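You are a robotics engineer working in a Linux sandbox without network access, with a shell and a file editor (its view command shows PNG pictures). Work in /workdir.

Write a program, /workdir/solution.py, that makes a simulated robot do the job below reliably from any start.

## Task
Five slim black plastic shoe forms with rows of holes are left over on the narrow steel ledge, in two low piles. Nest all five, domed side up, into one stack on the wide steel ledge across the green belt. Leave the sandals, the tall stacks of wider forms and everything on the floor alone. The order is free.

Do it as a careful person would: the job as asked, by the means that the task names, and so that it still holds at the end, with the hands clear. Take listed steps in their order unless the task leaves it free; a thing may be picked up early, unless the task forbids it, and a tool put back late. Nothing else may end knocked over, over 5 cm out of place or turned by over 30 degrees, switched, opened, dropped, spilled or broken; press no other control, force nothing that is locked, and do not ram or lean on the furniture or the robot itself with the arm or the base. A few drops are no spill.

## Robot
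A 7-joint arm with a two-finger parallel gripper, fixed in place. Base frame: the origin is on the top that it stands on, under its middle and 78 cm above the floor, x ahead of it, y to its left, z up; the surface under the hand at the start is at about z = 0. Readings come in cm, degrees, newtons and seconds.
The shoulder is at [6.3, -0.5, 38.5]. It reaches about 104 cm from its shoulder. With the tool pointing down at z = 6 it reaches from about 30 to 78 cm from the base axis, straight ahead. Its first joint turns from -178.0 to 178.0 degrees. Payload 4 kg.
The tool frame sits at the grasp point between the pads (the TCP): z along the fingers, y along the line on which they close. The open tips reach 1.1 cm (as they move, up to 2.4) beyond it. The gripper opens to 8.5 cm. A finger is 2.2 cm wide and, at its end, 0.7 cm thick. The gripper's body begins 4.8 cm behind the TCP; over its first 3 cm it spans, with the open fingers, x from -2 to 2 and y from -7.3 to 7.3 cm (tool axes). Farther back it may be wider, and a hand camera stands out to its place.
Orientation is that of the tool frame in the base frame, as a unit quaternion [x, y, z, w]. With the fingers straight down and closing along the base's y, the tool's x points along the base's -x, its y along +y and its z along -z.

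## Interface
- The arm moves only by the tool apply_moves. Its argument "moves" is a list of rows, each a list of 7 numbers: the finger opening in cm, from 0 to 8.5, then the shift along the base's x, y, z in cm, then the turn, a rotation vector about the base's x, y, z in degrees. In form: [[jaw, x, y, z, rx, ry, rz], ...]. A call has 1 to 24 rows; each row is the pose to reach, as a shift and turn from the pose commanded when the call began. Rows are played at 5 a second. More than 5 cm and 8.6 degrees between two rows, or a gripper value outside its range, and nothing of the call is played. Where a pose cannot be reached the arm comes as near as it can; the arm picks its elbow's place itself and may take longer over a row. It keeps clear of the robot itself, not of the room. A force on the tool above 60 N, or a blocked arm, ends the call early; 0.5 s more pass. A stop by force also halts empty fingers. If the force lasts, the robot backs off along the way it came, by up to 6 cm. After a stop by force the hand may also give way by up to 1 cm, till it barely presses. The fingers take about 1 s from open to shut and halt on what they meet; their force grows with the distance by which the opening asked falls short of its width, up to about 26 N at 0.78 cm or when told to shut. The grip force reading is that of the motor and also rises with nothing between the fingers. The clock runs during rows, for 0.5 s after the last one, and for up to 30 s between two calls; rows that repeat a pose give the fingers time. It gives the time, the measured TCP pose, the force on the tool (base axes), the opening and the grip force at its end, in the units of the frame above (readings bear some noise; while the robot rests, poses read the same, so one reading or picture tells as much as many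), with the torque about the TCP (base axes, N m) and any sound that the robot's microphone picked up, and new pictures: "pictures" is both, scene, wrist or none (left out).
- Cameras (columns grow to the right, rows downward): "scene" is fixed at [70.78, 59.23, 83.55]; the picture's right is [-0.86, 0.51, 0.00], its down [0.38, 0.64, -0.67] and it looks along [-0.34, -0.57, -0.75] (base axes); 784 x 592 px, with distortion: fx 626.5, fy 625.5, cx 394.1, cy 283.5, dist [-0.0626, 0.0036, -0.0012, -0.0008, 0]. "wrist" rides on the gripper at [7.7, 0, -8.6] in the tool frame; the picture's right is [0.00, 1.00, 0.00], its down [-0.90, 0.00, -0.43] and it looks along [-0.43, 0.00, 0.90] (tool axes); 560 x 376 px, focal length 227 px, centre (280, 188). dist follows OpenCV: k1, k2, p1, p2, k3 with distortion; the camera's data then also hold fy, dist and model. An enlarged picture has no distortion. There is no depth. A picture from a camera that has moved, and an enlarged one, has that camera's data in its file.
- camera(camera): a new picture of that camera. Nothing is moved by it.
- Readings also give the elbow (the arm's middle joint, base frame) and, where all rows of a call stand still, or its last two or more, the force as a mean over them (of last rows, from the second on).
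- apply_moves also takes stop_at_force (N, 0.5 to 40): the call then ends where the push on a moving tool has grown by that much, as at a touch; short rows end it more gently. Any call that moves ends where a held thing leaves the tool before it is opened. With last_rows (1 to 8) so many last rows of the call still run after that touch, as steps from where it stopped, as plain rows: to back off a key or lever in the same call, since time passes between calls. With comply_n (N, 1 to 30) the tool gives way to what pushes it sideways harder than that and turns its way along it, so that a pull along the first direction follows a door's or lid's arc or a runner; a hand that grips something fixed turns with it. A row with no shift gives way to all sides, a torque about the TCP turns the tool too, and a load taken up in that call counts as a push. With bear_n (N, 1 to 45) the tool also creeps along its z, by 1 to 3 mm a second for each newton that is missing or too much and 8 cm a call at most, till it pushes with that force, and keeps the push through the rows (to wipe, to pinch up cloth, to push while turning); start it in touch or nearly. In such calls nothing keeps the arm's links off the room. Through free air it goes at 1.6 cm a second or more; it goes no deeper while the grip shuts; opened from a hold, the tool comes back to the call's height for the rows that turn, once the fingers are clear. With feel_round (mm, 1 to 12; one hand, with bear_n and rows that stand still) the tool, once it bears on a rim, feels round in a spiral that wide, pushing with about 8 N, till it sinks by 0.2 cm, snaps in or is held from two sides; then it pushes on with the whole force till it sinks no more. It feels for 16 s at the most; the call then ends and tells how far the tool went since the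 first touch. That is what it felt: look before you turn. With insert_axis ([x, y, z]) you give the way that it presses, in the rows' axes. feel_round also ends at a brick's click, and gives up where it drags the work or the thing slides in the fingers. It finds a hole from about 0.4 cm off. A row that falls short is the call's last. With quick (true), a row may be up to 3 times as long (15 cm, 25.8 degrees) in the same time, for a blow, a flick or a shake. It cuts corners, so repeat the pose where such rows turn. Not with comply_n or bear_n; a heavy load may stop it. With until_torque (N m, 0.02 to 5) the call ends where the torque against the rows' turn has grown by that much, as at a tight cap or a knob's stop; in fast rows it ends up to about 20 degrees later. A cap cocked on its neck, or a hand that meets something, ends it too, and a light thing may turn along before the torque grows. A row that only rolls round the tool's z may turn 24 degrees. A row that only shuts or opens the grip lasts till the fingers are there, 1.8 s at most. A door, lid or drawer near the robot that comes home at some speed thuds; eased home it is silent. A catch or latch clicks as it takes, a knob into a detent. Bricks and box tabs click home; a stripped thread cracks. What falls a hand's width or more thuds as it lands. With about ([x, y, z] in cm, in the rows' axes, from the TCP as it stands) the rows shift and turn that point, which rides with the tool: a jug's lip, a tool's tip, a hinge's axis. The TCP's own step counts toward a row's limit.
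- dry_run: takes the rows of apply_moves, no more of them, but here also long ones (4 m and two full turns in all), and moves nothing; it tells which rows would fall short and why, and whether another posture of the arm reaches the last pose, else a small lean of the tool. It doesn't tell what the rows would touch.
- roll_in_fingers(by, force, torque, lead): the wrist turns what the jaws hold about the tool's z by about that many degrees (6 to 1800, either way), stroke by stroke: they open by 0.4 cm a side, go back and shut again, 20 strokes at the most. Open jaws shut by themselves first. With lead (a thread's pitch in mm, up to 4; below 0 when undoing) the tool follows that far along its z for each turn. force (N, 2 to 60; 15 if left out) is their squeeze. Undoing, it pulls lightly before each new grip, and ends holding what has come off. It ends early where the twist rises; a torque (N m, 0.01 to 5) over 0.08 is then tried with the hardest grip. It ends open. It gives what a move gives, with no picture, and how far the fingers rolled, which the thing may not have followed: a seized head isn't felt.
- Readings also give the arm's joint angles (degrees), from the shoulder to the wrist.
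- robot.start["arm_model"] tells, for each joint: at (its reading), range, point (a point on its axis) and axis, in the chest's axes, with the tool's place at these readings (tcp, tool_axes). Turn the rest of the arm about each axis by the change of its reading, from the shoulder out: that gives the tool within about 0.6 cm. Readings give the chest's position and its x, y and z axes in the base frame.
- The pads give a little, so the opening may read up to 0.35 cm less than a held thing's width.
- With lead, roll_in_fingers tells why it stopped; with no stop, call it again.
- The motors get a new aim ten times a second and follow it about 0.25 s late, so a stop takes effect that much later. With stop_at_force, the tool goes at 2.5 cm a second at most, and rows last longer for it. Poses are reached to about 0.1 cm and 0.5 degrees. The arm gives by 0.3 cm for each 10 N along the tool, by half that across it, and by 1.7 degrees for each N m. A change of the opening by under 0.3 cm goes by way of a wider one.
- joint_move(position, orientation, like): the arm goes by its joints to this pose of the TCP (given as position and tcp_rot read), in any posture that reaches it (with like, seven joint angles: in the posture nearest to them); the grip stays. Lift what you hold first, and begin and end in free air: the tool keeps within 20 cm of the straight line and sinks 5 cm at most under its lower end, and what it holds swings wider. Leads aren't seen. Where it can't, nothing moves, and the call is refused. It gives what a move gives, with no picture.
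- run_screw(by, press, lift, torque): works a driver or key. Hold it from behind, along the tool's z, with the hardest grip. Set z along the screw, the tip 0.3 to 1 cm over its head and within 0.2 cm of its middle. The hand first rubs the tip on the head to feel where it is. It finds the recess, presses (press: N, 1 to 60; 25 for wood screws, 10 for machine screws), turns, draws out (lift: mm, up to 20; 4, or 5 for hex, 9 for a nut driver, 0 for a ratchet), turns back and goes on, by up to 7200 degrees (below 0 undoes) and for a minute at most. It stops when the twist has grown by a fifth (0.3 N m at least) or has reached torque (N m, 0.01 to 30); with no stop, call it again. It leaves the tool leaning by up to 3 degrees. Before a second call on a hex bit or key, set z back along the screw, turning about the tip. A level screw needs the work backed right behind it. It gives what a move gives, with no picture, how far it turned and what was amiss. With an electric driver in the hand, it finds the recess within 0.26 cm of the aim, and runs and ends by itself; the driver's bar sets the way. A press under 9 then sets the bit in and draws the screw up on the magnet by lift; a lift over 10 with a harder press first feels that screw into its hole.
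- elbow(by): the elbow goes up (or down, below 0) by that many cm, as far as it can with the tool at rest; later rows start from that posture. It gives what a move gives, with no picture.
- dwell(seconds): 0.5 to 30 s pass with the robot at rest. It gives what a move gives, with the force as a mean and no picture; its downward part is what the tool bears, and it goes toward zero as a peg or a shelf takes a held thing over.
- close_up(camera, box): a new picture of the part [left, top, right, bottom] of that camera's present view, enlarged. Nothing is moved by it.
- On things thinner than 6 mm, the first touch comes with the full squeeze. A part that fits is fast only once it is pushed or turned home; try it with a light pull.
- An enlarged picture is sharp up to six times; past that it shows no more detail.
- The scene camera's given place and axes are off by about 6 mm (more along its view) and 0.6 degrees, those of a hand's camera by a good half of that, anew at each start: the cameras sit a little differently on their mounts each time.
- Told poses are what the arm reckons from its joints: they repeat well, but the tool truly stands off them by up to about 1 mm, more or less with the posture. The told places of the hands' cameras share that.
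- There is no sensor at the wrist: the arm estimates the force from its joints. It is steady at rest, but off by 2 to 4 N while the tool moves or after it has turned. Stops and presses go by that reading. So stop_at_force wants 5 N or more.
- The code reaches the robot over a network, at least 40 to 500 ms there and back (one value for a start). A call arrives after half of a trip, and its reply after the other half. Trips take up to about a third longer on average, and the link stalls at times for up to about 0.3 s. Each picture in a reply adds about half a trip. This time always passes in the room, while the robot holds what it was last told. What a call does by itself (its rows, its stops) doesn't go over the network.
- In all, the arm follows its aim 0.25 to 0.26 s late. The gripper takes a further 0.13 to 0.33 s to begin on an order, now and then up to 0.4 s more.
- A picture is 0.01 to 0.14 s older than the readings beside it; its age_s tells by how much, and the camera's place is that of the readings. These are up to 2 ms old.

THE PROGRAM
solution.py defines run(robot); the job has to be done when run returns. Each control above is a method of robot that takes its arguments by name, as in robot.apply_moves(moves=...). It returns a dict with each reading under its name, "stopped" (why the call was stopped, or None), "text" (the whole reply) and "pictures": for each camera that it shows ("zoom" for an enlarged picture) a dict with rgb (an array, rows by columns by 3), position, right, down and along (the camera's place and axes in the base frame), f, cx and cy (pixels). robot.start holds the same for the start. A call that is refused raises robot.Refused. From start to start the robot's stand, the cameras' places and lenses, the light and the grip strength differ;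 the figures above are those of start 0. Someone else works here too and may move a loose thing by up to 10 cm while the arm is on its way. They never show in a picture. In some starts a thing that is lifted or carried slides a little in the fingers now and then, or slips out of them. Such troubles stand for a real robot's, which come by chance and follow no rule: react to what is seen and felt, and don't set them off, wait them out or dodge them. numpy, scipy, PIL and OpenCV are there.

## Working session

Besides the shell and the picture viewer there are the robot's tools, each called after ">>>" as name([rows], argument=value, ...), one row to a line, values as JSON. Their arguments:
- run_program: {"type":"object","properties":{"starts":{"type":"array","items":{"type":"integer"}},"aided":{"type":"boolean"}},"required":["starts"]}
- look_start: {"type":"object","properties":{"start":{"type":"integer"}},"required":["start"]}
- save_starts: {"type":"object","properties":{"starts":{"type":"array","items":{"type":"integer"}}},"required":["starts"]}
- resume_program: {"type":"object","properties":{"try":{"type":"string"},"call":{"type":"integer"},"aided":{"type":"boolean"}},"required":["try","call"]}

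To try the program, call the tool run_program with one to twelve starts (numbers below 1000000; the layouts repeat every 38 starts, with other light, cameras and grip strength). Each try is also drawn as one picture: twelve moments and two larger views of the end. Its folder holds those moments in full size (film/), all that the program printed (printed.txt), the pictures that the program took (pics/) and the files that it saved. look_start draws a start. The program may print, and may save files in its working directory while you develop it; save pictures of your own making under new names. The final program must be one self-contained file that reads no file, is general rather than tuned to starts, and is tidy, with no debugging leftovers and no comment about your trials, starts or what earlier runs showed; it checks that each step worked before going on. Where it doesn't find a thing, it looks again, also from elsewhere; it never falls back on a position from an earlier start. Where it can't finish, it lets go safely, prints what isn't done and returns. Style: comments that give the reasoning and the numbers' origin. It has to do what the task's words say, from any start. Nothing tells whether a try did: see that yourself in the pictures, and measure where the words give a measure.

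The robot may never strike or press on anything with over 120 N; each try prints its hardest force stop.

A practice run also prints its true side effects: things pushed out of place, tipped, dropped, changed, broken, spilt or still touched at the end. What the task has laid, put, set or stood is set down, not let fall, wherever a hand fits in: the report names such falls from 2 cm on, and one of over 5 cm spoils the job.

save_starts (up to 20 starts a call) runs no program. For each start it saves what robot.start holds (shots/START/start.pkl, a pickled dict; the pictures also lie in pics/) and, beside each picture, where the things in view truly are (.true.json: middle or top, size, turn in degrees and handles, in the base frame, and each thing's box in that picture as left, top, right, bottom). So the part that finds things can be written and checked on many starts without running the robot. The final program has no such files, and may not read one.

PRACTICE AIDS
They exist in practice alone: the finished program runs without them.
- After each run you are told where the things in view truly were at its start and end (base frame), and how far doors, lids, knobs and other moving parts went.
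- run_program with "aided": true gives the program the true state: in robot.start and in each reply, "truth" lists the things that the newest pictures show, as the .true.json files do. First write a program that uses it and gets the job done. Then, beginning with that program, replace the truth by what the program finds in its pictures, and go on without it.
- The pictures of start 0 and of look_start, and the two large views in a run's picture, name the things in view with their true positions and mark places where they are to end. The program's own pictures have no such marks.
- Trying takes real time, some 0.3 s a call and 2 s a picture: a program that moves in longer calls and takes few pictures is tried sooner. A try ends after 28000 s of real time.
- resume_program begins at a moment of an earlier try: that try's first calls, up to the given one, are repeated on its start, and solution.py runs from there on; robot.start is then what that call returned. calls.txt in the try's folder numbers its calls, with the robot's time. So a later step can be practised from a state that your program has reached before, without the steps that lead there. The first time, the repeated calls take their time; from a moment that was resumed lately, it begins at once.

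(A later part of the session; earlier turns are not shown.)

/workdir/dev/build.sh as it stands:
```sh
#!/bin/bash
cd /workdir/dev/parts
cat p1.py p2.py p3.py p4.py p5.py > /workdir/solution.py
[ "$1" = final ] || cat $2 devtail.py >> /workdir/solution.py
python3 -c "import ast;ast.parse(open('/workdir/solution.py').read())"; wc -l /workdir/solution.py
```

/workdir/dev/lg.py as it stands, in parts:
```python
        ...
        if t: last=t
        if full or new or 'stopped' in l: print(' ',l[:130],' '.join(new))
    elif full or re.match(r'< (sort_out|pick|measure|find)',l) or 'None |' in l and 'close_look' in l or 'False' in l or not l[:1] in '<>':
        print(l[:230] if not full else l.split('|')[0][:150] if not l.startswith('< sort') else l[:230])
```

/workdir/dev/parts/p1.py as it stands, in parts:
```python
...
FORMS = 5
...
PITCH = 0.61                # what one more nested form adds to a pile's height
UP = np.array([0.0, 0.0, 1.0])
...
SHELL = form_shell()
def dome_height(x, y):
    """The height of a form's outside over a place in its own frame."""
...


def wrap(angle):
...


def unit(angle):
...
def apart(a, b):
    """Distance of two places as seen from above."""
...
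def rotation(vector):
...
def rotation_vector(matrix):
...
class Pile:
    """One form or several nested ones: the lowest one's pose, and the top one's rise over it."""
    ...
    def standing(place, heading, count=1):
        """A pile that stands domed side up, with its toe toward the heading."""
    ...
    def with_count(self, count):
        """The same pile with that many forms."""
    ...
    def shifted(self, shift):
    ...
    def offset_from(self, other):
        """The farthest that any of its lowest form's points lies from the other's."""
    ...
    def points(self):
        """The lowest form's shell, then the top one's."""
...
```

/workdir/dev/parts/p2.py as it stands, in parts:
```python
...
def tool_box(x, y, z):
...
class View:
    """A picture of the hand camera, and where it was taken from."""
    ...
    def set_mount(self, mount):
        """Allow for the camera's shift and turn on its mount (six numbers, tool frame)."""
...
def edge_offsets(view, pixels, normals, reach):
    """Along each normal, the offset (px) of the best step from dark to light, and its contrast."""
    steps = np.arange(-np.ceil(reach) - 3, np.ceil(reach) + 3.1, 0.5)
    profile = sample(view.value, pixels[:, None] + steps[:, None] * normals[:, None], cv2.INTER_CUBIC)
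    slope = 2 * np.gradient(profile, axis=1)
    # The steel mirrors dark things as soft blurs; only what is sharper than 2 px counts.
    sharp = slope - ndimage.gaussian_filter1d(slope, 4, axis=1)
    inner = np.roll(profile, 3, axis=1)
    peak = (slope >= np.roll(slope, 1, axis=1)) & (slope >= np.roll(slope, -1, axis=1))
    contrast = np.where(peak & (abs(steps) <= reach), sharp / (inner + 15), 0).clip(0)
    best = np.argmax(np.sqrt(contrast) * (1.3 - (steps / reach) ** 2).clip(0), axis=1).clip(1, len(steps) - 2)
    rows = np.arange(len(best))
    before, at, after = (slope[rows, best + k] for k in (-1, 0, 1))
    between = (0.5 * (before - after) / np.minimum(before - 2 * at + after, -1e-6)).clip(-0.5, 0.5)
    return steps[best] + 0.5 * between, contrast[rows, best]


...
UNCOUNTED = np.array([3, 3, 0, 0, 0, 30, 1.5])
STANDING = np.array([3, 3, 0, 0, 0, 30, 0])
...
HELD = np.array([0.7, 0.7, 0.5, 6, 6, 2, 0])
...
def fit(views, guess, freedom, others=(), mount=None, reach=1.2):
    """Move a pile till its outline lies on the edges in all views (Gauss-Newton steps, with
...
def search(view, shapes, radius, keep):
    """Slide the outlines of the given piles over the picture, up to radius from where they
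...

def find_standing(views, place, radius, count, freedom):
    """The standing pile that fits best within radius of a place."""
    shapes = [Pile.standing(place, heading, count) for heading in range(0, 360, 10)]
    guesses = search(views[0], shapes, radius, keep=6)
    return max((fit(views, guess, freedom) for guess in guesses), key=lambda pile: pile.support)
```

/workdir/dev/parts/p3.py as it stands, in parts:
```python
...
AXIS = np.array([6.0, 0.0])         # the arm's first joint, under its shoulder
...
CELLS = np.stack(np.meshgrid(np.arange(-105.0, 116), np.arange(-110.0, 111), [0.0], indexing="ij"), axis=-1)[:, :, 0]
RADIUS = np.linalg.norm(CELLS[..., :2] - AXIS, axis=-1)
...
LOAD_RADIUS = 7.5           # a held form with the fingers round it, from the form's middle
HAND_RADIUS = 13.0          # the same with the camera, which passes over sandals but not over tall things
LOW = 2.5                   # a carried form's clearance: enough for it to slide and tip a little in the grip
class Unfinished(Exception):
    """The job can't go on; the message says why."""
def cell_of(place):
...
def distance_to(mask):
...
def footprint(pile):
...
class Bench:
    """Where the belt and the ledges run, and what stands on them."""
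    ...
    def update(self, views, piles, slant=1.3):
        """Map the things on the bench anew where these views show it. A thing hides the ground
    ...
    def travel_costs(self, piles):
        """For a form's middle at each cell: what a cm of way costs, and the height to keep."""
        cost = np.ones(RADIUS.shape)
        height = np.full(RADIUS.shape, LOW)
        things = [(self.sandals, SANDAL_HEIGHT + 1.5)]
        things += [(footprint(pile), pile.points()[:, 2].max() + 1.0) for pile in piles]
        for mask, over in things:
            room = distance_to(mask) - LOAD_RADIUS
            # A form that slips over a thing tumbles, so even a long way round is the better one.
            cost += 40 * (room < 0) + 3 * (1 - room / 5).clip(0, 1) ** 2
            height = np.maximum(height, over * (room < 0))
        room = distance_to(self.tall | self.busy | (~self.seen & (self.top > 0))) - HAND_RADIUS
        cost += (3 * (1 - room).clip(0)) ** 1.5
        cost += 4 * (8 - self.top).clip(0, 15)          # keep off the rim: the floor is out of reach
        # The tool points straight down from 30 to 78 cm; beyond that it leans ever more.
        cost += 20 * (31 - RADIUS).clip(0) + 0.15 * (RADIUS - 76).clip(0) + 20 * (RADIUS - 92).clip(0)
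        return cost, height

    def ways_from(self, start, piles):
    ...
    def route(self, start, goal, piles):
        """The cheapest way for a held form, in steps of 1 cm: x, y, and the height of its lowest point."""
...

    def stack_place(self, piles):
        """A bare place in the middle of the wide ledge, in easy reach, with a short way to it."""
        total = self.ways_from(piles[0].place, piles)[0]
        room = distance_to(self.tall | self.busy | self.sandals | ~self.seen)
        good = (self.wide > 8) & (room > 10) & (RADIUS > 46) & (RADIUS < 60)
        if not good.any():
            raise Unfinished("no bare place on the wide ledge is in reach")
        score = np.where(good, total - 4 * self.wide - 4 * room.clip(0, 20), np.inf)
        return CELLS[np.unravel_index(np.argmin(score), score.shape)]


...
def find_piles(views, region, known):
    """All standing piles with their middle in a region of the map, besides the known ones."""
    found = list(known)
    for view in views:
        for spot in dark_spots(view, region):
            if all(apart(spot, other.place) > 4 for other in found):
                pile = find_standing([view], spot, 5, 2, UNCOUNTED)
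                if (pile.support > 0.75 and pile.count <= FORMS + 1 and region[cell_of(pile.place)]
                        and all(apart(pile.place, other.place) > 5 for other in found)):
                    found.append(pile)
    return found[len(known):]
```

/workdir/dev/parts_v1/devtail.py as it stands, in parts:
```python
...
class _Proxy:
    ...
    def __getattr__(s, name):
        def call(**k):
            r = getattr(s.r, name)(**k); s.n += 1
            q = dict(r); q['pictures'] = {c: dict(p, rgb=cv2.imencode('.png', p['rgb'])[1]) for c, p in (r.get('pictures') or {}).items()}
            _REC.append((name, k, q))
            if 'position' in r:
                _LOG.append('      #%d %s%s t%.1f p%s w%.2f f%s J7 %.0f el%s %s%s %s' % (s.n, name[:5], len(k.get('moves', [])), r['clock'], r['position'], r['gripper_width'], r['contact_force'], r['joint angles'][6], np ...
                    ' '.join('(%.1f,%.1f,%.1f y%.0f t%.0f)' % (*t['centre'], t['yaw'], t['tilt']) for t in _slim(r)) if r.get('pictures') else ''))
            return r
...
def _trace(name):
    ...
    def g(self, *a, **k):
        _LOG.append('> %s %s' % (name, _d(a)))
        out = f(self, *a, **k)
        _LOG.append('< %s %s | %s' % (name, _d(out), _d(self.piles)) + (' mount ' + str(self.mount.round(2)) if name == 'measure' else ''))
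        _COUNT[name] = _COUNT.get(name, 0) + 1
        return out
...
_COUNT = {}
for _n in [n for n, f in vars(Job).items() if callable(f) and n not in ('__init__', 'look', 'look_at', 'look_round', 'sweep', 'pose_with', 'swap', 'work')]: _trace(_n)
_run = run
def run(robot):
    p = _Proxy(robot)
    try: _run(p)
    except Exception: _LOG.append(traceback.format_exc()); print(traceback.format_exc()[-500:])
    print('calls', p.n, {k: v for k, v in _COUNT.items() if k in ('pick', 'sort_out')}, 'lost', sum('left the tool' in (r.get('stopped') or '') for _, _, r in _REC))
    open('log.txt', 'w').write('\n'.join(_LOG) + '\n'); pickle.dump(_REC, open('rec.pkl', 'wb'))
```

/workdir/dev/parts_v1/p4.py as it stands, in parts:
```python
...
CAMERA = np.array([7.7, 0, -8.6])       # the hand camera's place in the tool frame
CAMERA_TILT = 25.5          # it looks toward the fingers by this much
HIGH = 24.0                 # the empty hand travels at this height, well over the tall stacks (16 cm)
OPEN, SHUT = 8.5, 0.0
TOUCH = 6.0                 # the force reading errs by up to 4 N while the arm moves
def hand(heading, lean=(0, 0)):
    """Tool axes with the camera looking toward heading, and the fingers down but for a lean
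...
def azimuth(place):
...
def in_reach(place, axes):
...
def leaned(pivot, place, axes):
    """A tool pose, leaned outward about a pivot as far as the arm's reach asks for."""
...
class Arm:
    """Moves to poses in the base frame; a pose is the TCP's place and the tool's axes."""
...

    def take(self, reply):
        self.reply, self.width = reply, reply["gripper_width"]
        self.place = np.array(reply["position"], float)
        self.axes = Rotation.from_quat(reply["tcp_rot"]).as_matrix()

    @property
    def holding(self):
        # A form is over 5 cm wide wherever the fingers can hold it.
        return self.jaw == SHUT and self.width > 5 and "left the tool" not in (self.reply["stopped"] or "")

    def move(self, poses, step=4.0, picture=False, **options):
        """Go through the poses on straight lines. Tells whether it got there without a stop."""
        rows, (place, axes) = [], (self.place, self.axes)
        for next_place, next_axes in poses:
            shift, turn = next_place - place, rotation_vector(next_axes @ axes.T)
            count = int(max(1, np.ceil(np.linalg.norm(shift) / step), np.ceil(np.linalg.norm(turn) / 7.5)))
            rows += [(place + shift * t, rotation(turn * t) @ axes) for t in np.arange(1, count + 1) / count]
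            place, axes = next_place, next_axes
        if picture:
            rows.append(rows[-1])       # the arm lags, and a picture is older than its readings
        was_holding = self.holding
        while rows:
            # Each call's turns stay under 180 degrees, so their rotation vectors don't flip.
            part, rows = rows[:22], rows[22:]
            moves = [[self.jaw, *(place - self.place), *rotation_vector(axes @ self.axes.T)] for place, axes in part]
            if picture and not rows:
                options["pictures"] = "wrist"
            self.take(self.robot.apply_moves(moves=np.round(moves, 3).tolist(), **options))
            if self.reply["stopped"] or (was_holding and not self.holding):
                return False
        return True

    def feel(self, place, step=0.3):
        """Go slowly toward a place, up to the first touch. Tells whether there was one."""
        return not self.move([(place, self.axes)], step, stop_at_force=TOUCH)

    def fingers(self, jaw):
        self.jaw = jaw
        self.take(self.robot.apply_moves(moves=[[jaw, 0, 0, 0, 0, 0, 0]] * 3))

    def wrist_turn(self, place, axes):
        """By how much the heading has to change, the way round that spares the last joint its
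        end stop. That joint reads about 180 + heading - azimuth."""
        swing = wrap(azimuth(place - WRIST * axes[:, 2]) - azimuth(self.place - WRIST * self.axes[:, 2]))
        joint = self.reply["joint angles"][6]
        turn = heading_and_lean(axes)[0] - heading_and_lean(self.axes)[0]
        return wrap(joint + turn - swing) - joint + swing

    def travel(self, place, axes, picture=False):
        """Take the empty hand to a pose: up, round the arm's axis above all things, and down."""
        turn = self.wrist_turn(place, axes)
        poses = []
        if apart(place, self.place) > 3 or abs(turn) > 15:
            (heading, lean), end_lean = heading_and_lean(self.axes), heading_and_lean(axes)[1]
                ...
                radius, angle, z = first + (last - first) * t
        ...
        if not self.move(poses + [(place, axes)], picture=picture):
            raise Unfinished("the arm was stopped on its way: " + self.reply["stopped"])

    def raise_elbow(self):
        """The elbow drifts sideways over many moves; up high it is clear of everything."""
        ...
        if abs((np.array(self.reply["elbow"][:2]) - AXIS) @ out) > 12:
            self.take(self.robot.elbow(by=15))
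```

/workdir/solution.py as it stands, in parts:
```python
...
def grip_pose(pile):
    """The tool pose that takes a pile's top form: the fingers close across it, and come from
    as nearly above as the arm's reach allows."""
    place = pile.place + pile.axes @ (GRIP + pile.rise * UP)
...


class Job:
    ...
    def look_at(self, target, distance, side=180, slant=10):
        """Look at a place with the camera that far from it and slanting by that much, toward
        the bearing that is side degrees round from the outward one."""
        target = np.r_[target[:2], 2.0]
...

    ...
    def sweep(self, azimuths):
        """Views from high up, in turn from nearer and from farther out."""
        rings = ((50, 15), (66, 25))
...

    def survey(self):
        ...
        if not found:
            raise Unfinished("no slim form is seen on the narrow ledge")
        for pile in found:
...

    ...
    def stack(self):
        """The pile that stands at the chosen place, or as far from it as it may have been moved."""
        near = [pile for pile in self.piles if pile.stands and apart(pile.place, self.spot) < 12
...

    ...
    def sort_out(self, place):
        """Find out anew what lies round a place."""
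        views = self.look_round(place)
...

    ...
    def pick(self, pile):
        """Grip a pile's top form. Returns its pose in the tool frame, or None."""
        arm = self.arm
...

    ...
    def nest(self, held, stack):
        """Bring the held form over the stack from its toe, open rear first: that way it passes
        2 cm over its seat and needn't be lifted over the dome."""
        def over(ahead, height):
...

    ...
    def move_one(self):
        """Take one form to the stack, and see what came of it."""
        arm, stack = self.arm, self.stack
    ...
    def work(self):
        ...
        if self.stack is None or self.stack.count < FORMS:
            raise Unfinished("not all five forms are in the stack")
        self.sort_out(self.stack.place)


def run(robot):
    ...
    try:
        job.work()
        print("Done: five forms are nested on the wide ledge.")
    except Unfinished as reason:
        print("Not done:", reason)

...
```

```bash
cd /workdir; python3 - <<'E'
p='dev/parts/p2.py'; s=open(p).read()
a=s.index('def find_standing')
s=s[:a]+'''def find_standing(view, place, radius, count, freedom):
    """The standing pile that fits best within radius of a place."""
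    shapes = [Pile.standing(place, heading, count) for heading in range(0, 360, 10)]
    return best(fit([view], guess, freedom) for guess in search(view, shapes, radius, keep=6))


def count_by_sight(views, pile):
    """A standing pile with the count that fits best; that takes views from its sides."""
    return best(fit(views, pile.with_count(count), STANDING) for count in range(1, FORMS + 1))


def best(piles):
    return max(piles, key=lambda pile: pile.support)

'''
s=s.replace("best = np.argmax(np.sqrt","top = np.argmax(np.sqrt").replace("len(best)","len(top)").replace("rows, best + k","rows, top + k").replace("steps[best] + 0.5 * between, contrast[rows, best]","steps[top] + 0.5 * between, contrast[rows, top]")
open(p,'w').write(s)

p='dev/parts/p3.py'; s=open(p).read()
s=s.replace("find_standing([view], spot","find_standing(view, spot")
s=s.replace('''    def stack_place(self, piles):''','''    def room(self, piles):
        """For each cell, the distance to the nearest thing. Tall ones count as 2.5 cm wider, for the camera."""
        low = np.any([self.sandals] + [footprint(pile) for pile in piles], axis=0)
        return np.minimum(distance_to(low), distance_to(self.tall) - 2.5)

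    def ways_out(self, pile, others):
        """Shifts that would slide a pile to where the open hand fits round it, the best first:
        short, clear of things, off the bench's rim, and not up the step from the belt to a ledge."""
        room = self.room(others)
        rim = pile.points()[:len(SHELL)][SHELL[:, 2] == 0]
        ways = []
        for shift in [length * np.r_[unit(angle), 0] for length in range(2, 26, 2) for angle in range(0, 360, 15)]:
            length, end = np.linalg.norm(shift), cell_of(pile.place + shift)
            if room[end] > OPEN_RADIUS + 1.5 and self.top[end] > 6:
                swept = cell_of(rim + np.linspace(0, 1, int(length) + 1)[:, None, None] * shift)
                climbs = (np.diff((self.belt[swept] > 0).astype(int), axis=0) < 0).any()
                ways.append((length + (1.5 - room[swept]).clip(0).sum() + 10 * climbs - 0.5 * min(self.top[end], 10), shift))
        return [shift for _, shift in sorted(ways, key=lambda way: way[0])]

    def stack_place(self, piles):''')
s=s.replace("HAND_RADIUS = 13.0 ","OPEN_RADIUS = 8.5           # the same with open fingers\nHAND_RADIUS = 13.0 ")
s=s.replace("cost += 4 * (8 - self.top).clip(0, 15)          #","cost += 4 * (8 - self.top).clip(0, 15) + 0.5 * (12 - self.top).clip(0, 4)      #")
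open(p,'w').write(s)

p='dev/parts/p4.py'; s=open(p).read()
a=s.index('    def take(self, reply)'); b=s.index('    def wrist_turn')
s=s[:a]+'''    def take(self, reply):
        self.reply, self.width = reply, reply["gripper_width"]
        self.place = np.array(reply["position"], float)
        self.axes = Rotation.from_quat(reply["tcp_rot"]).as_matrix()

    def call(self, control, **arguments):
        try:
            self.take(getattr(self.robot, control)(**arguments))
        except self.robot.Refused as reason:
            raise Unfinished(f"the robot refused a move ({reason})") from None

    @property
    def holding(self):
        # A form is over 4 cm wide wherever the fingers can hold it.
        return self.jaw == SHUT and self.width > 4 and "left the tool" not in (self.reply["stopped"] or "")

    def move(self, poses, step=4.0, picture=False, **options):
        """Go through the poses on straight lines. Tells whether it got there, with all it held."""
        rows, (place, axes) = [], (self.place, self.axes)
        for next_place, next_axes in poses:
            shift, turn = next_place - place, rotation_vector(next_axes @ axes.T)
            count = int(max(1, np.ceil(np.linalg.norm(shift) / step), np.ceil(np.linalg.norm(turn) / 7.5)))
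            rows += [(place + shift * t, rotation(turn * t) @ axes) for t in np.arange(1, count + 1) / count]
            place, axes = next_place, next_axes
        if picture:
            rows.append(rows[-1])       # the arm lags, and a picture is older than its readings
        was_holding = self.holding
        while rows:
            # Each call's turns stay under 180 degrees, so their rotation vectors don't flip.
            part, rows = rows[:22], rows[22:]
            moves = [[self.jaw, *(place - self.place), *rotation_vector(axes @ self.axes.T)] for place, axes in part]
            if picture and not rows:
                options["pictures"] = "wrist"
            self.call("apply_moves", moves=np.round(moves, 3).tolist(), **options)
            short = np.linalg.norm(self.place - part[-1][0]) > 0.9
            if short or self.reply["stopped"] or (was_holding and not self.holding):
                return False
        return True

    def rise(self, height):
        return self.move([(self.place + height * UP, self.axes)])

    def feel(self, place, step=0.3):
        """Go slowly toward a place, up to the first touch. Tells whether there was one."""
        return not self.move([(place, self.axes)], step, stop_at_force=TOUCH)

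    def fingers(self, jaw):
        self.jaw = jaw
        self.call("apply_moves", moves=[[jaw, 0, 0, 0, 0, 0, 0]] * 3)

'''+s[b:]
s=s.replace("if apart(place, self.place) > 3 or abs(turn) > 15:","if apart(place, self.place) > 7 or abs(turn) > 15:")
s=s.replace('''"the arm was stopped on its way: " + self.reply["stopped"])''','''"the arm didn't get where it was sent")''')
s=s.replace("self.take(self.robot.elbow(by=15))",'self.call("elbow", by=15)')
open(p,'w').write(s)
E
cat > dev/parts/p5.py <<'E'
# ---------------------------------------------------------------- the job

# The grip, in the form's frame: at its widest part, with the finger tips just under its rim.
# Lower forms stay behind then, and the pads press on the rim, not on the sloping wall.
GRIP = np.array([0, -1.8, 1.05])
GRIP_TIPS = np.array(tool_box((-1.1, 1.1), (-4.0, 4.0), (1.45,)))       # the tips' corners at that width
ASTRIDE = 2.5               # at this opening the tips sit on both sides of a dome's ridge
ASTRIDE_TIPS = np.array(tool_box((-1.1, 1.1), (-1.25, 1.25), (2.25,)))
STAND_OFF = 9.5             # this far back from a grip, the open tips are higher than a sandal
AHEAD = 15.5                # a form this far ahead of the stack leaves room for the open hand
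SURE = 0.78                 # a right fit has 0.9 of its outline on edges, a wrong one under 0.7


def grip_pose(pile):
    """The tool pose that takes a pile's top form: the fingers close across it, and come from
    as nearly above as the arm's reach allows. None if that would be over 35 degrees off."""
    place = pile.place + pile.axes @ (GRIP + pile.rise * UP)
    choices = pile.axes @ hand(90) @ rotation(np.arange(-70, 71)[:, None] * [0, 1, 0])
    for axes in sorted(choices[choices[:, 2, 2] < -np.cos(np.radians(35))], key=lambda axes: axes[2, 2]):
        raised = place - UP * min((place + GRIP_TIPS @ axes.T)[:, 2].min(), 0)
        if in_reach(raised, axes) and in_reach(raised - STAND_OFF * axes[:, 2], axes):
            return raised, axes
    return None


def dome_pose(pile):
    """The tool pose with the finger tips on the middle of a pile's dome."""
    top = pile.place + pile.axes[:, 2] * (dome_height(0, 0) + pile.rise)
    return leaned(top, top + ASTRIDE_TIPS[0, 2] * UP, hand(pile.heading))


def pose_with(held, form):
    """The tool pose that puts a held form (given in the tool frame) at a pose."""
    axes = form.axes @ held.axes.T
    return form.place - axes @ held.place, axes


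class Job:
    def __init__(self, robot):
        self.arm = Arm(robot)
        self.mount = np.zeros(6)
        self.piles = []         # all forms that are known and not in the hand
        self.bench = None
        self.spot = None        # where the stack is to stand

    # ------------------------------------------------------------ what is where

    def swap(self, old, new):
        self.piles = self.besides(old) + ([new] if new else [])
        return new

    def besides(self, pile):
        return [other for other in self.piles if other is not pile]

    @property
    def stack(self):
        """The pile that stands at the chosen place, or as far from it as it may have been moved."""
        near = [pile for pile in self.piles if pile.stands and apart(pile.place, self.spot) < 12
                and self.bench.wide[cell_of(pile.place)] > 6]
        return max(near, key=lambda pile: (pile.count, -apart(pile.place, self.spot)), default=None)

    @property
    def missing(self):
        return FORMS - sum(pile.count for pile in self.piles)

    def in_hand(self, held):
        return Pile(self.arm.place + self.arm.axes @ held.place, self.arm.axes @ held.axes)

    # ------------------------------------------------------------ looking

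    def look(self, place, axes):
        self.arm.travel(place, axes, picture=True)
        return View(self.arm.reply, self.mount)

    def look_at(self, target, distance, side=180, slant=10):
        """Look at a place with the camera that far from it and slanting by that much, toward
        the bearing that is side degrees round from the outward one."""
        target = np.r_[target[:2], 2.0]
        heading = azimuth(target) + side
        axes = hand(heading, (slant - CAMERA_TILT) * unit(heading))
        sight = np.r_[np.sin(np.radians(slant)) * unit(heading), -np.cos(np.radians(slant))]
        place, axes = leaned(target, target - distance * sight - axes @ CAMERA, axes)
        place[2] = max(place[2], HIGH - 2)
        return self.look(*leaned(place, place, axes))

    def look_round(self, target):
        """Three views of a place: slanting from its right, from above, and slanting from its left."""
        return [self.look_at(target, 32, side, slant) for side, slant in ((90, 40), (180, 10), (270, 40))]

    def sweep(self, azimuths):
        """Views from high up, in turn from nearer and from farther out."""
        rings = ((50, 15), (66, 25))
        return [self.look(np.r_[AXIS + radius * unit(angle), 48], hand(angle + 180, lean * unit(angle)))
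                for k, angle in enumerate(azimuths) for radius, lean in [rings[k % 2]]]

    def survey(self):
        """Map the bench, find the piles, and choose the stack's place."""
        side = np.sign(azimuth(self.arm.place)) or 1
        views = self.sweep(side * np.linspace(50, -50, 5))
        self.bench = Bench(views)
        found = find_piles(views, self.bench.narrow > -3, [])
        if len(found) < 2:
            views += self.sweep(side * np.linspace(-90, 90, 8))
            found = find_piles(views, self.bench.narrow > -3, [])
        for pile in found:
            if all(apart(pile.place, other.place) > 5 for other in self.piles):
                self.sort_out(pile.place)
        if not self.piles:
            raise Unfinished("no slim form is seen on the narrow ledge")
        for view in views:
            view.set_mount(self.mount)
        self.bench.update(views, self.piles)
        self.spot = self.bench.stack_place(self.piles)

    def calibrate(self, views, pile):
        """One pile seen from three sides tells how the camera sits on its mount."""
        mount = np.zeros(6)
        pile = count_by_sight(views, fit(views, count_by_sight(views, pile), UNCOUNTED, mount=mount))
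        pile = fit(views, pile, STANDING, mount=mount, reach=0.6)
        # Each view on its own has to agree, or the pile was hidden or moved between them.
        if min(fit([view], pile, 0 * STANDING, reach=0.25).support for view in views) > SURE:
            self.mount = mount
        for view in views:
            view.set_mount(self.mount)

    def sort_out(self, place):
        """Find out anew what lies round a place."""
        views = self.look_round(place)
        old = [pile for pile in self.piles if apart(pile.place, place) < 14]
        self.piles = [pile for pile in self.piles if pile not in old]
        region = (np.linalg.norm(CELLS[..., :2] - place[:2], axis=-1) < 18) & (self.bench.top > -2)
        # The newest picture comes first, in case something was moved meanwhile.
        for guess in find_piles(views[::-1], region, self.piles) + old:
            if not self.mount.any():
                self.calibrate(views, guess)
            pile = count_by_sight(views, Pile.standing(guess.place, guess.heading))
            if pile.support > SURE and all(apart(pile.place, other.place) > 5 for other in self.piles):
                self.piles.append(pile)

    def search_bench(self):
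        """Look all over the bench for forms that aren't accounted for, and again from other places."""
        for azimuths in (np.linspace(-50, 50, 5), np.linspace(90, -90, 8)):
            if self.missing > 0:
                for pile in find_piles(self.sweep(azimuths), (self.bench.top > -2) & (RADIUS < 95), self.piles):
                    self.sort_out(pile.place)

    def close_look(self, pile):
        """Look at a pile from just over it, till it is where the hand expects it.
        Returns it as seen, or None if it isn't there."""
        for _ in range(4):
            place, axes = dome_pose(pile)
            view = self.look(place - 5 * axes[:, 2], axes)
            seen = fit([view], pile, STANDING, self.besides(pile))
            if seen.support < SURE:
                seen = find_standing(view, pile.place, 12, pile.count, STANDING)
            if seen.support < SURE or any(apart(seen.place, other.place) < 5 for other in self.besides(pile)):
                return None
            if self.swap(pile, seen).offset_from(pile) < 0.7:
                return seen
            pile = seen
        return None

    # ------------------------------------------------------------ handling

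    def touch(self, pile):
        """Rest the finger tips astride a pile's dome. Returns the pile with the rise that their
        height tells, or None if they meet nothing."""
        arm = self.arm
        place, axes = dome_pose(pile)
        arm.fingers(ASTRIDE)
        arm.move([(place + (FORMS * PITCH - pile.rise) * UP, axes)])
        if not arm.feel(place - (pile.rise + 1.2) * UP):
            return None
        x, y, z = ((arm.place + ASTRIDE_TIPS @ arm.axes.T - pile.place) @ pile.axes).T
        return Pile(pile.place, pile.axes, (z - dome_height(x, y)).min())

    def lift_off(self):
        """Take the hand up and away from what it touches, and only then open it wide."""
        arm = self.arm
        arm.move([(arm.place - 5 * arm.axes[:, 2], arm.axes)])
        arm.fingers(OPEN)

    def count_by_touch(self, pile):
        """A pile's height tells its count more surely than any picture, and whether its forms
        are seated. Returns it counted and seen once more, or None."""
        pile = self.close_look(pile)
        if pile is None:
            return None
        felt = self.touch(pile)
        self.lift_off()
        if felt is None or felt.count > FORMS:
            return None
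        return self.close_look(self.swap(pile, pile.with_count(felt.count)))

    def slide(self, pile, shift):
        """Slide a pile over the bench with the finger tips pressed on its dome."""
        arm = self.arm
        if self.touch(pile):
            # The arm gives by 0.3 cm for each 10 N, so this presses with about 8 N.
            place, axes = dome_pose(pile)
            end, end_axes = dome_pose(pile.shifted(shift))
            start = arm.place - 0.25 * UP
            arm.move([(start, axes), (end + start - place, end_axes)], step=0.7, stop_at_force=20)
        self.lift_off()

    def bring_out(self, pile):
        """Slide a pile that is hemmed in, or lies too far out for its heading, to where it can be gripped."""
        for shift in self.bench.ways_out(pile, self.besides(pile)):
            # With 2 cm of reach to spare, since it won't follow the fingers exactly.
            if grip_pose(pile.shifted(shift + np.r_[2 * unit(azimuth(pile.place + shift)), 0])):
                self.slide(pile, shift)
                return self.sort_out(pile.place + shift / 2)
        raise Unfinished("a form lies where the hand can't grip it")

    def pick(self, pile):
        """Grip a pile's top form. Returns its pose in the tool frame, or None."""
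        arm = self.arm
        place, axes = grip_pose(pile)
        arm.move([(place - STAND_OFF * axes[:, 2], axes)])
        if arm.feel(place, step=0.5):
            return None
        if pile.count == 1 and pile.stands:
            # Open tips reach 0.35 cm less far than gripping ones; the belt lies lower than the ledges.
            arm.feel(place - 1.2 * UP, step=0.15)
            arm.rise(0.35)
        arm.fingers(SHUT)
        if not 6.9 < arm.width < 7.7:       # the rim is 7.4 cm wide
            arm.fingers(OPEN)
            return None
        self.swap(pile, pile.with_count(pile.count - 1) if pile.count > 1 else None)
        offset = arm.axes.T @ (pile.place + pile.rise * pile.axes[:, 2] - arm.place)
        return Pile(offset * [1, 0, 1], arm.axes.T @ pile.axes)     # the fingers centre it

    def carry(self, held, goal):
        """Carry the held form to over a goal. On the way its toe points at the arm, so that it
        can be gripped again wherever it may come to lie."""
        arm, start = self.arm, self.in_hand(held)
        way = self.bench.route(start.place, goal.place, self.piles)
        first = arm.reply["joint angles"][6]
        first += wrap(start.heading - azimuth(start.place) - 180 - first)
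        last = wrap(goal.heading - azimuth(goal.place) - 180)
        run = np.linspace(0, 1, len(way))
        turning = min(25 / len(way), 0.5)       # each of the two turns takes 25 cm of the way
        sides = first * (1 - run / turning).clip(0) + last * (1 - (1 - run) / turning).clip(0)
        poses = [(arm.place + UP * max(way[0, 2] - start.points()[:, 2].min(), 0), arm.axes)]
        for k in [*range(2, len(way) - 1, 2), len(way) - 1]:
            form = Pile.standing(way[k], azimuth(way[k]) + 180 + sides[k]).shifted(way[k, 2] * UP)
            place, axes = leaned(form.place, *pose_with(held, form))
            lowest = (place + held.points() @ axes.T)[:, 2].min()
            poses.append((place + UP * (way[k, 2] - lowest), axes))
        return arm.move(poses, step=3)

    def nest(self, held, stack):
        """Bring the held form over the stack from its toe, open rear first: that way it passes
        2 cm over its seat and needn't be lifted over the dome. Tells whether it is seated."""
        arm = self.arm

        def over(ahead, height):
            return pose_with(held, Pile(stack.place + stack.axes @ [0, ahead, stack.rise + PITCH + height], stack.axes))

        if not arm.move([over(AHEAD, 2), over(12, 2)], step=2, picture=True):
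            return False
        # One picture shows whether the form has slid in the fingers, and whether the stack was moved.
        view, expected = View(arm.reply, self.mount), self.in_hand(held)
        form = fit([view], expected, HELD, [stack], reach=1.0)
        seen = fit([view], stack, HELD * (STANDING > 0), [expected], reach=1.0)
        if min(form.support, seen.support) > 0.7 and max(form.offset_from(expected), seen.offset_from(stack)) < 0.8:
            # 0.25 cm past the middle, the toe's inside guides it down.
            if not arm.move([over(-0.25, 2)], step=2):
                return False
            self.lower()
            if arm.place[2] < over(0, 0.35)[0][2] or not arm.holding:
                return arm.holding
            if not arm.move([over(-0.25, 2)]):
                return False
        arm.move([over(AHEAD, 2)], step=2)
        return False

    def lower(self):
        self.arm.feel(self.arm.place * [1, 1, 0])

    def let_go(self):
        """Set down whatever is still held, and clear the hand without sweeping anything aside."""
        arm = self.arm
        if arm.holding:
            self.lower()
        arm.fingers(min(arm.width + 1.5, OPEN))
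        self.lift_off()

    def move_one(self):
        """Take one form to the stack, and see what came of it."""
        arm, stack = self.arm, self.stack
        goal = (Pile.standing(self.spot, azimuth(self.spot) + 180) if stack is None
                else Pile(stack.place + AHEAD * stack.axes[:, 1], stack.axes))
        total = self.bench.ways_from(goal.place, self.piles)[0]
        pile = min(self.besides(stack), key=lambda pile: total[cell_of(pile.place)])
        # Things may have been moved: see the place where the way crosses the belt, and the pile's.
        way = self.bench.route(pile.place, goal.place, self.besides(pile))
        crossing = way[np.argmax(self.bench.belt[cell_of(way)])]
        views = [self.look_at(place, 45, slant=0) for place in (crossing, pile.place)]
        arm.raise_elbow()
        self.bench.update(views, self.piles, slant=0.6)
        place = pile.place
        pile = self.count_by_touch(pile)
        if pile is None:
            return self.sort_out(place)
        if self.bench.room(self.besides(pile))[cell_of(pile.place)] < OPEN_RADIUS or not grip_pose(pile):
            return self.bring_out(pile)
        held = self.pick(pile)
        if held is None:
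            self.lift_off()
            return self.sort_out(place)
        if self.carry(held, goal) and (stack is None or self.nest(held, stack)):
            if stack is None:
                self.lower()
            arm.fingers(OPEN)
            self.lift_off()
            grown = self.swap(stack, goal if stack is None else stack.with_count(stack.count + 1))
            if self.count_by_touch(grown):
                return None
        else:
            self.let_go()
        self.sort_out(arm.place)
        self.search_bench()

    def work(self):
        self.survey()
        for _ in range(5 * FORMS):
            if not self.besides(self.stack):
                self.search_bench()
            if not self.besides(self.stack):
                break
            self.move_one()
        if self.stack is None or self.stack.count < FORMS:
            raise Unfinished("not all five forms are in the stack")
        self.sort_out(self.stack.place)


def run(robot):
    job = Job(robot)
    try:
        job.work()
        print("Done: five forms are nested on the wide ledge.")
    except Unfinished as reason:
        print("Not done:", reason)
E
python3 - <<'E'
p='/workdir/dev/parts/devtail.py'; s=open(p).read()
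s=s.replace("'pose_with', 'swap', 'work')","'swap', 'work', 'besides', 'in_hand', 'lower', 'lift_off')").replace("name == 'measure'","name == 'calibrate'").replace("('pick', 'sort_out')","('pick', 'sort_out', 'slide', 'let_go')")
open(p,'w').write(s)
p='/workdir/dev/lg.py'; s=open(p).read()
s=s.replace("(sort_out|pick|measure|find)","(sort_out|pick|calibrate|touch|search_bench)").replace("or 'stopped' in l","or 'left the' in l or 'blocked' in l")
open(p,'w').write(s)
E
cat > dev/parts/x1.py <<'E'

def _work(self):
    arm=self.arm
    self.survey()
    self.move_one()
    def truth():
        self.look(*leaned(arm.place*[1,1,0]+[0,0,22],arm.place*[1,1,0]+[0,0,22], hand(azimuth(arm.place)+180)))
        T=[t for t in arm.reply['truth'] if t['name'].startswith('slim')]
        t=min(T,key=lambda t:apart(t['centre'],arm.place)); return Pile.standing(t['centre'],t['yaw']+90),t
    p,t=truth()
    n=np.r_[unit(-45),0]; s=np.r_[unit(45),0]
    for d,rel in [((0,8),1),((8,0),1),((-8,0),1),(22*s,0),(19*n,0),(6*s,0),(-3*s+3*n,0),(-24*n,0)]:
        d=p.axes@np.r_[d,0] if rel else d
        pl,ax=dome_pose(p); arm.travel(pl-5*ax[:,2],ax)
        self.slide(p,d)
        q,t=truth(); print('want',d[:2].round(1),'got',(q.place-p.place)[:2].round(1),'turn %.0f tilt %.0f z%.1f'%(wrap(q.heading-p.heading),t['tilt'],t['centre'][2]),'lean %.0f'%np.degrees(np.arccos(-ax[2,2]))); p=q
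Job.work=_work
E
dev/build.sh dev x1.py
```

```text
1071 /workdir/solution.py
```

>>> run_program(starts=[3], aided=true)

```text
start 3: the program ran to its end; ended at 280 s after 103 calls; force stops 0; side effects: none; picture: runs/012_start3/film.png
truly, at the start (base frame, cm): slim shoe form middle [74.1, -1.7, 3.6], turned 33.0 degrees; slim shoe form middle [74.1, -1.7, 2.9], turned 33.0 degrees; slim shoe form middle [74.0, -1.7, 2.3], turned 33.0 degrees; slim shoe form middle [60.1, -18.5, 3.0], turned 92.0 degrees; slim shoe form middle [60.0, -18.5, 2.3], turned 92.0 degrees; sandal strap middle [54.7, 14.1, 5.7], turned to -0.0 degrees (shut 0.0, open 125.0); sandal strap middle [64.6, 22.4, 5.7], turned to -0.0 degrees (shut 0.0, open 125.0); sandal middle [56.3, 12.9, 3.5], turned 43.0 degrees; sandal middle [65.3, 20.5, 3.5], turned 28.0 degrees
truly, at the end (base frame, cm): slim shoe form middle [69.4, 45.6, 2.0], turned 139.0 degrees; slim shoe form middle [73.9, -1.7, 2.9], turned 32.0 degrees; slim shoe form middle [73.9, -1.7, 2.3], turned 32.0 degrees; slim shoe form middle [60.1, -18.5, 3.0], turned 92.0 degrees; slim shoe form middle [60.0, -18.5, 2.3], turned 92.0 degrees; sandal strap middle [84.4, 44.1, 5.7], turned to -0.0 degrees (shut 0.0, open 125.0); sandal middle [86.1, 43.1, 3.5], turned 49.0 degrees; sandal strap middle [64.6, 22.4, 5.7], turned to -0.0 degrees (shut 0.0, open 125.0); sandal strap middle [93.5, 52.6, 5.7], turned to -0.0 degrees (shut 0.0, open 125.0); sandal middle [65.3, 20.5, 3.5], turned 28.0 degrees; sandal middle [94.7, 51.0, 3.5], turned 42.0 degrees; sandal strap middle [54.7, 14.1, 5.7], turned to -0.0 degrees (shut 0.0, open 125.0); direction switch middle [78.9, 80.6, 8.5], turned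 to 0.0 degrees (shut 0.0, open 90.0); sandal middle [56.3, 12.9, 3.5], turned 43.0 degrees
truly, parts that move: sandal strap turns from 0 (shut) to 125 (open) degrees: -0 at the start, -0 to -0 on the way, -0 at the end; sandal strap turns from 0 (shut) to 125 (open) degrees: -0 at the start, -0 to -0 on the way, -0 at the end; sandal strap turns from 0 (shut) to 125 (open) degrees: -0 at the start, -0 to -0 on the way, -0 at the end; sandal strap turns from 0 (shut) to 125 (open) degrees: -0 at the start, -0 to -0 on the way, -0 at the end; sandal strap turns from 0 (shut) to 125 (open) degrees: -0 at the start, -0 to -0 on the way, -0 at the end; sandal strap turns from 0 (shut) to 125 (open) degrees: -0 at the start, -0 to -0 on the way, -0 at the end; emergency stop slides from 0 (shut) to 8 (open) mm: 0 at the start, 0 to 0 on the way, 0 at the end; direction switch turns from 0 (shut) to 90 (open) degrees: 0 at the start, 0 to 0 on the way, 0 at the end
want [-5.2 -6. ] got [-0.5 -0.5] turn 0 tilt 0 z2.3 lean 0
want [-6.   5.2] got [-5.6  5.7] turn 1 tilt 0 z2.3 lean 0
want [ 6.1 -5.1] got [ 6.5 -4.8] turn -1 tilt 0 z2.3 lean 0
want [15.6 15.6] got [8.7 8.5] turn 0 tilt 0 z2.3 lean 0
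want [ 13.4 -13.4] got [ 14.2 -11.5] turn 21 tilt 2 z2.2 lean 0
want [4.2 4.2] got [3.6 2.6] turn -19 tilt 0 z2.0 lean 5
want [ 0.  -4.2] got [ 0.7 -1.6] turn -1 tilt 0 z2.0 lean 12
want [-17.  17.] got [-1.4  1.4] turn -1 tilt 0 z2.0 lean 11
Done: five forms are nested on the wide ledge.
calls 103 {'sort_out': 2, 'pick': 1, 'slide': 8} lost 0
```

```bash
cd /workdir; python3 dev/lg.py 012_start3 | cut -c1-200 | head -50
```

```text
  #1 apply22 t5.1 p[38.1, 38.28, 48.05] w8.51 J7 7 PIC (74.1,-1.7,3.6 y33 t0) (74.1,-1.7,2.9 y33 t0) (74.0,-1.7,2.3 y33 t0) (60.1,-18.5,3.0 y92 t0) (60.0,-18.5,2.3 y92 t0)
< calibrate None | [] mount [ 0.17  0.04 -0.2  -0.09  0.06  0.02]
< sort_out None | [P(74.0,-1.7,0.0 h123 t0 n3.00 s1.00)]
< sort_out None | [P(74.0,-1.7,0.0 h123 t0 n3.00 s1.00) P(60.0,-18.5,0.0 h-178 t0 n2.00 s1.00)]
< touch P(74.0,-1.7,0.0 h123 t0 n3.10 s0.00) | [P(60.0,-18.5,0.0 h-178 t0 n2.00 s1.00) P(74.0,-1.7,0.0 h123 t0 n3.00 s0.99)]
  #21 apply2 t76.6 p[73.97, -1.67, 11.99] w8.51 J7 -38 PIC (74.1,-1.7,3.5 y33 t0) (74.1,-1.7,2.3 y33 t0)
< pick P(-1.9,-0.0,1.0 h180 t180 n1.00 s0.00) | [P(60.0,-18.5,0.0 h-178 t0 n2.00 s1.00) P(74.0,-1.7,0.0 h123 t0 n2.00 s0.00)]
  #31 apply3 t103.5 p[43.04, 46.06, 10.86] w8.51 J7 22 PIC (43.2,45.8,2.3 y139 t0) (73.9,-1.7,2.9 y32 t0) (73.9,-1.7,2.3 y32 t0)
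< touch P(43.2,45.7,0.0 h-132 t0 n1.09 s0.00) | [P(60.0,-18.5,0.0 h-178 t0 n2.00 s1.00) P(74.0,-1.7,0.0 h123 t0 n2.00 s0.00) P(43.2,45.7,0.0 h-132 t0 n1.00 s1.00)]
< touch P(43.2,45.8,0.0 h-131 t0 n1.16 s0.00) | [P(60.0,-18.5,0.0 h-178 t0 n2.00 s1.00) P(74.0,-1.7,0.0 h123 t0 n2.00 s0.00) P(43.2,45.7,0.0 h-131 t0 n1.00 s1.00)]
  #46 apply4 t136.0 p[37.92, 39.76, 22.09] w8.51 J7 22 PIC (42.7,45.3,2.3 y139 t0)
< touch P(42.7,45.3,0.0 h-131 t0 n1.14 s0.00) | [P(60.0,-18.5,0.0 h-178 t0 n2.00 s1.00) P(74.0,-1.7,0.0 h123 t0 n2.00 s0.00) P(43.2,45.7,0.0 h-131 t0 n1.00 s1.00)]
  #54 apply4 t154.9 p[36.66, 50.5, 22.09] w8.51 J7 18 PIC (37.1,51.0,2.3 y140 t0)
< touch P(37.1,51.0,0.0 h-130 t0 n1.13 s0.00) | [P(60.0,-18.5,0.0 h-178 t0 n2.00 s1.00) P(74.0,-1.7,0.0 h123 t0 n2.00 s0.00) P(43.2,45.7,0.0 h-131 t0 n1.00 s1.00)]
  #62 apply4 t174.0 p[43.26, 45.81, 21.97] w8.51 J7 18 PIC (43.6,46.2,2.3 y139 t0)
< touch P(43.6,46.2,0.0 h-131 t0 n1.13 s0.00) | [P(60.0,-18.5,0.0 h-178 t0 n2.00 s1.00) P(74.0,-1.7,0.0 h123 t0 n2.00 s0.00) P(43.2,45.7,0.0 h-131 t0 n1.00 s1.00)]
  #70 apply4 t195.9 p[51.95, 54.52, 21.9] w8.51 J7 6 PIC (52.3,54.7,2.3 y139 t0)
< touch P(52.3,54.7,0.0 h-131 t0 n1.11 s0.00) | [P(60.0,-18.5,0.0 h-178 t0 n2.00 s1.00) P(74.0,-1.7,0.0 h123 t0 n2.00 s0.00) P(43.2,45.7,0.0 h-131 t0 n1.00 s1.00)]
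  #79 apply4 t219.6 p[65.55, 41.36, 22.01] w8.51 J7 7 PIC (66.5,43.2,2.2 y160 t2)
< touch P(66.5,43.2,0.0 h-110 t0 n0.85 s0.00) | [P(60.0,-18.5,0.0 h-178 t0 n2.00 s1.00) P(74.0,-1.7,0.0 h123 t0 n2.00 s0.00) P(43.2,45.7,0.0 h-131 t0 n1.00 s1.00)]
  #87 apply11 t241.2 p[69.29, 46.38, 22.07] w8.51 J7 7 PIC (70.1,45.8,2.0 y141 t0)
< touch P(70.1,45.8,0.0 h-129 t0 n0.51 s0.00) | [P(60.0,-18.5,0.0 h-178 t0 n2.00 s1.00) P(74.0,-1.7,0.0 h123 t0 n2.00 s0.00) P(43.2,45.7,0.0 h-131 t0 n1.00 s1.00)]
  #95 apply9 t259.6 p[69.33, 41.01, 22.03] w8.51 J7 6 PIC (70.8,44.2,2.0 y140 t0)
< touch P(70.8,44.2,0.0 h-130 t0 n0.65 s0.00) | [P(60.0,-18.5,0.0 h-178 t0 n2.00 s1.00) P(74.0,-1.7,0.0 h123 t0 n2.00 s0.00) P(43.2,45.7,0.0 h-131 t0 n1.00 s1.00)]
  #103 apply4 t279.5 p[67.27, 45.73, 21.88] w8.51 J7 6 PIC (69.4,45.6,2.0 y139 t0)
```

```bash
cd /workdir; python3 - <<'E'
p='dev/parts/p5.py'; s=open(p).read()
a=s.index('    def slide(self'); b=s.index('    def bring_out')
s=s[:a]+'''    def slide(self, pile, shift):
        """Slide a pile over the bench by its dome, which takes less room and reach than a grip."""
        arm = self.arm
        place, axes = dome_pose(pile)
        arm.fingers(6.5)        # 1.5 cm under its ridge the dome is 5.3 cm wide
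        arm.move([(place + 2 * UP, axes)])
        if not arm.feel(place - 2 * UP):
            arm.fingers(SHUT)
        elif arm.rise(2) and self.touch(pile):
            arm.rise(-0.25)     # no room to pinch, so press: the arm gives by 0.3 cm for each 10 N
        else:
            return self.lift_off()
        end, end_axes = dome_pose(pile.shifted(shift))
        arm.move([(end + arm.place - place, end_axes)], step=0.7, stop_at_force=15)
        arm.fingers(min(arm.width + 1, OPEN))
        self.lift_off()

'''+s[b:]
s=s.replace("    def bring_out","    def bring_out")
open(p,'w').write(s)
E
cat > dev/parts/x1.py <<'E'

def _work(self):
    arm=self.arm
    self.survey()
    self.move_one()
    def truth():
        self.look(*leaned(arm.place*[1,1,0]+[0,0,22],arm.place*[1,1,0]+[0,0,22], hand(azimuth(arm.place)+180)))
        T=[t for t in arm.reply['truth'] if t['name'].startswith('slim')]
        t=min(T,key=lambda t:apart(t['centre'],arm.place)); return Pile.standing(t['centre'],t['yaw']+90),t
    p,t=truth()
    n=np.r_[unit(-45),0]; s=np.r_[unit(45),0]
    for d,rel in [((0,8),1),(-1,2),(14*s,0),(12*s,0),(-10*s,0),(17*n,0),(4*s+2*n,0),(-6*s,0),(-18*n,0)]:
        if rel==2:
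            self.piles=[p]; p=self.count_by_touch(p); h=self.pick(p); self.carry(h,Pile.standing([47,50],135)); self.let_go(); p,t=truth(); continue
        d=p.axes@np.r_[d,0] if rel else d
        pl,ax=dome_pose(p); arm.travel(pl-5*ax[:,2],ax)
        self.slide(p,d)
        q,t=truth(); print('want',d[:2].round(1),'got',(q.place-p.place)[:2].round(1),'turn %.0f tilt %.0f z%.1f'%(wrap(q.heading-p.heading),t['tilt'],t['centre'][2]),'lean %.0f'%np.degrees(np.arccos(-ax[2,2]))); p=q
Job.work=_work
E
dev/build.sh dev x1.py
```

```text
1079 /workdir/solution.py
```

>>> run_program(starts=[3], aided=true)

```text
start 3: the program ran to its end; ended at 386 s after 137 calls; force stops 0; side effects: none; picture: runs/013_start3/film.png
truly, at the start (base frame, cm): slim shoe form middle [74.1, -1.7, 3.6], turned 33.0 degrees; slim shoe form middle [74.1, -1.7, 2.9], turned 33.0 degrees; slim shoe form middle [74.0, -1.7, 2.3], turned 33.0 degrees; slim shoe form middle [60.1, -18.5, 3.0], turned 92.0 degrees; slim shoe form middle [60.0, -18.5, 2.3], turned 92.0 degrees; sandal strap middle [54.7, 14.1, 5.7], turned to -0.0 degrees (shut 0.0, open 125.0); sandal strap middle [64.6, 22.4, 5.7], turned to -0.0 degrees (shut 0.0, open 125.0); sandal middle [56.3, 12.9, 3.5], turned 43.0 degrees; sandal middle [65.3, 20.5, 3.5], turned 28.0 degrees
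truly, at the end (base frame, cm): slim shoe form middle [53.9, 47.4, 2.3], turned 44.0 degrees; slim shoe form middle [74.0, -1.7, 2.9], turned 33.0 degrees; slim shoe form middle [74.0, -1.7, 2.3], turned 33.0 degrees; slim shoe form middle [60.1, -18.5, 3.0], turned 92.0 degrees; slim shoe form middle [60.0, -18.5, 2.3], turned 92.0 degrees; sandal strap middle [64.6, 22.4, 5.7], turned to -0.0 degrees (shut 0.0, open 125.0); sandal strap middle [84.4, 44.1, 5.7], turned to -0.0 degrees (shut 0.0, open 125.0); sandal middle [65.3, 20.5, 3.5], turned 28.0 degrees; sandal strap middle [54.7, 14.1, 5.7], turned to -0.0 degrees (shut 0.0, open 125.0); sandal middle [86.1, 43.1, 3.5], turned 49.0 degrees; sandal middle [56.3, 12.9, 3.5], turned 43.0 degrees; emergency stop middle [71.9, 83.8, 10.0], slid to 0.0 (shut 0.0, open 0.8); sandal strap middle [93.5, 52.6, 5.7], turned to -0.0 degrees (shut 0.0, open 125.0)
truly, parts that move: sandal strap turns from 0 (shut) to 125 (open) degrees: -0 at the start, -0 to -0 on the way, -0 at the end; sandal strap turns from 0 (shut) to 125 (open) degrees: -0 at the start, -0 to -0 on the way, -0 at the end; sandal strap turns from 0 (shut) to 125 (open) degrees: -0 at the start, -0 to -0 on the way, -0 at the end; sandal strap turns from 0 (shut) to 125 (open) degrees: -0 at the start, -0 to -0 on the way, -0 at the end; sandal strap turns from 0 (shut) to 125 (open) degrees: -0 at the start, -0 to -0 on the way, -0 at the end; sandal strap turns from 0 (shut) to 125 (open) degrees: -0 at the start, -0 to -0 on the way, -0 at the end; emergency stop slides from 0 (shut) to 8 (open) mm: 0 at the start, 0 to 0 on the way, 0 at the end; direction switch turns from 0 (shut) to 90 (open) degrees: 0 at the start, 0 to 0 on the way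, 0 at the end
want [-5.1 -6.1] got [-4.3  6.6] turn 8 tilt 0 z2.3 lean 0
want [9.9 9.9] got [9.8 9.6] turn -4 tilt 0 z2.3 lean 0
want [8.5 8.5] got [0.6 0.4] turn 0 tilt 0 z2.3 lean 11
want [-7.1 -7.1] got [-6.8 -6.8] turn 3 tilt 0 z2.3 lean 12
want [ 12. -12.] got [ 12.  -11.9] turn 0 tilt 3 z2.2 lean 0
want [4.2 1.4] got [4.2 1.4] turn -2 tilt 2 z2.2 lean 0
want [-4.2 -4.2] got [-4.2 -4.3] turn 1 tilt 2 z2.2 lean 5
want [-12.7  12.7] got [-8.8  9. ] turn 1 tilt 0 z2.3 lean 0
Done: five forms are nested on the wide ledge.
calls 137 {'sort_out': 2, 'pick': 2, 'slide': 8, 'let_go': 1} lost 0
```

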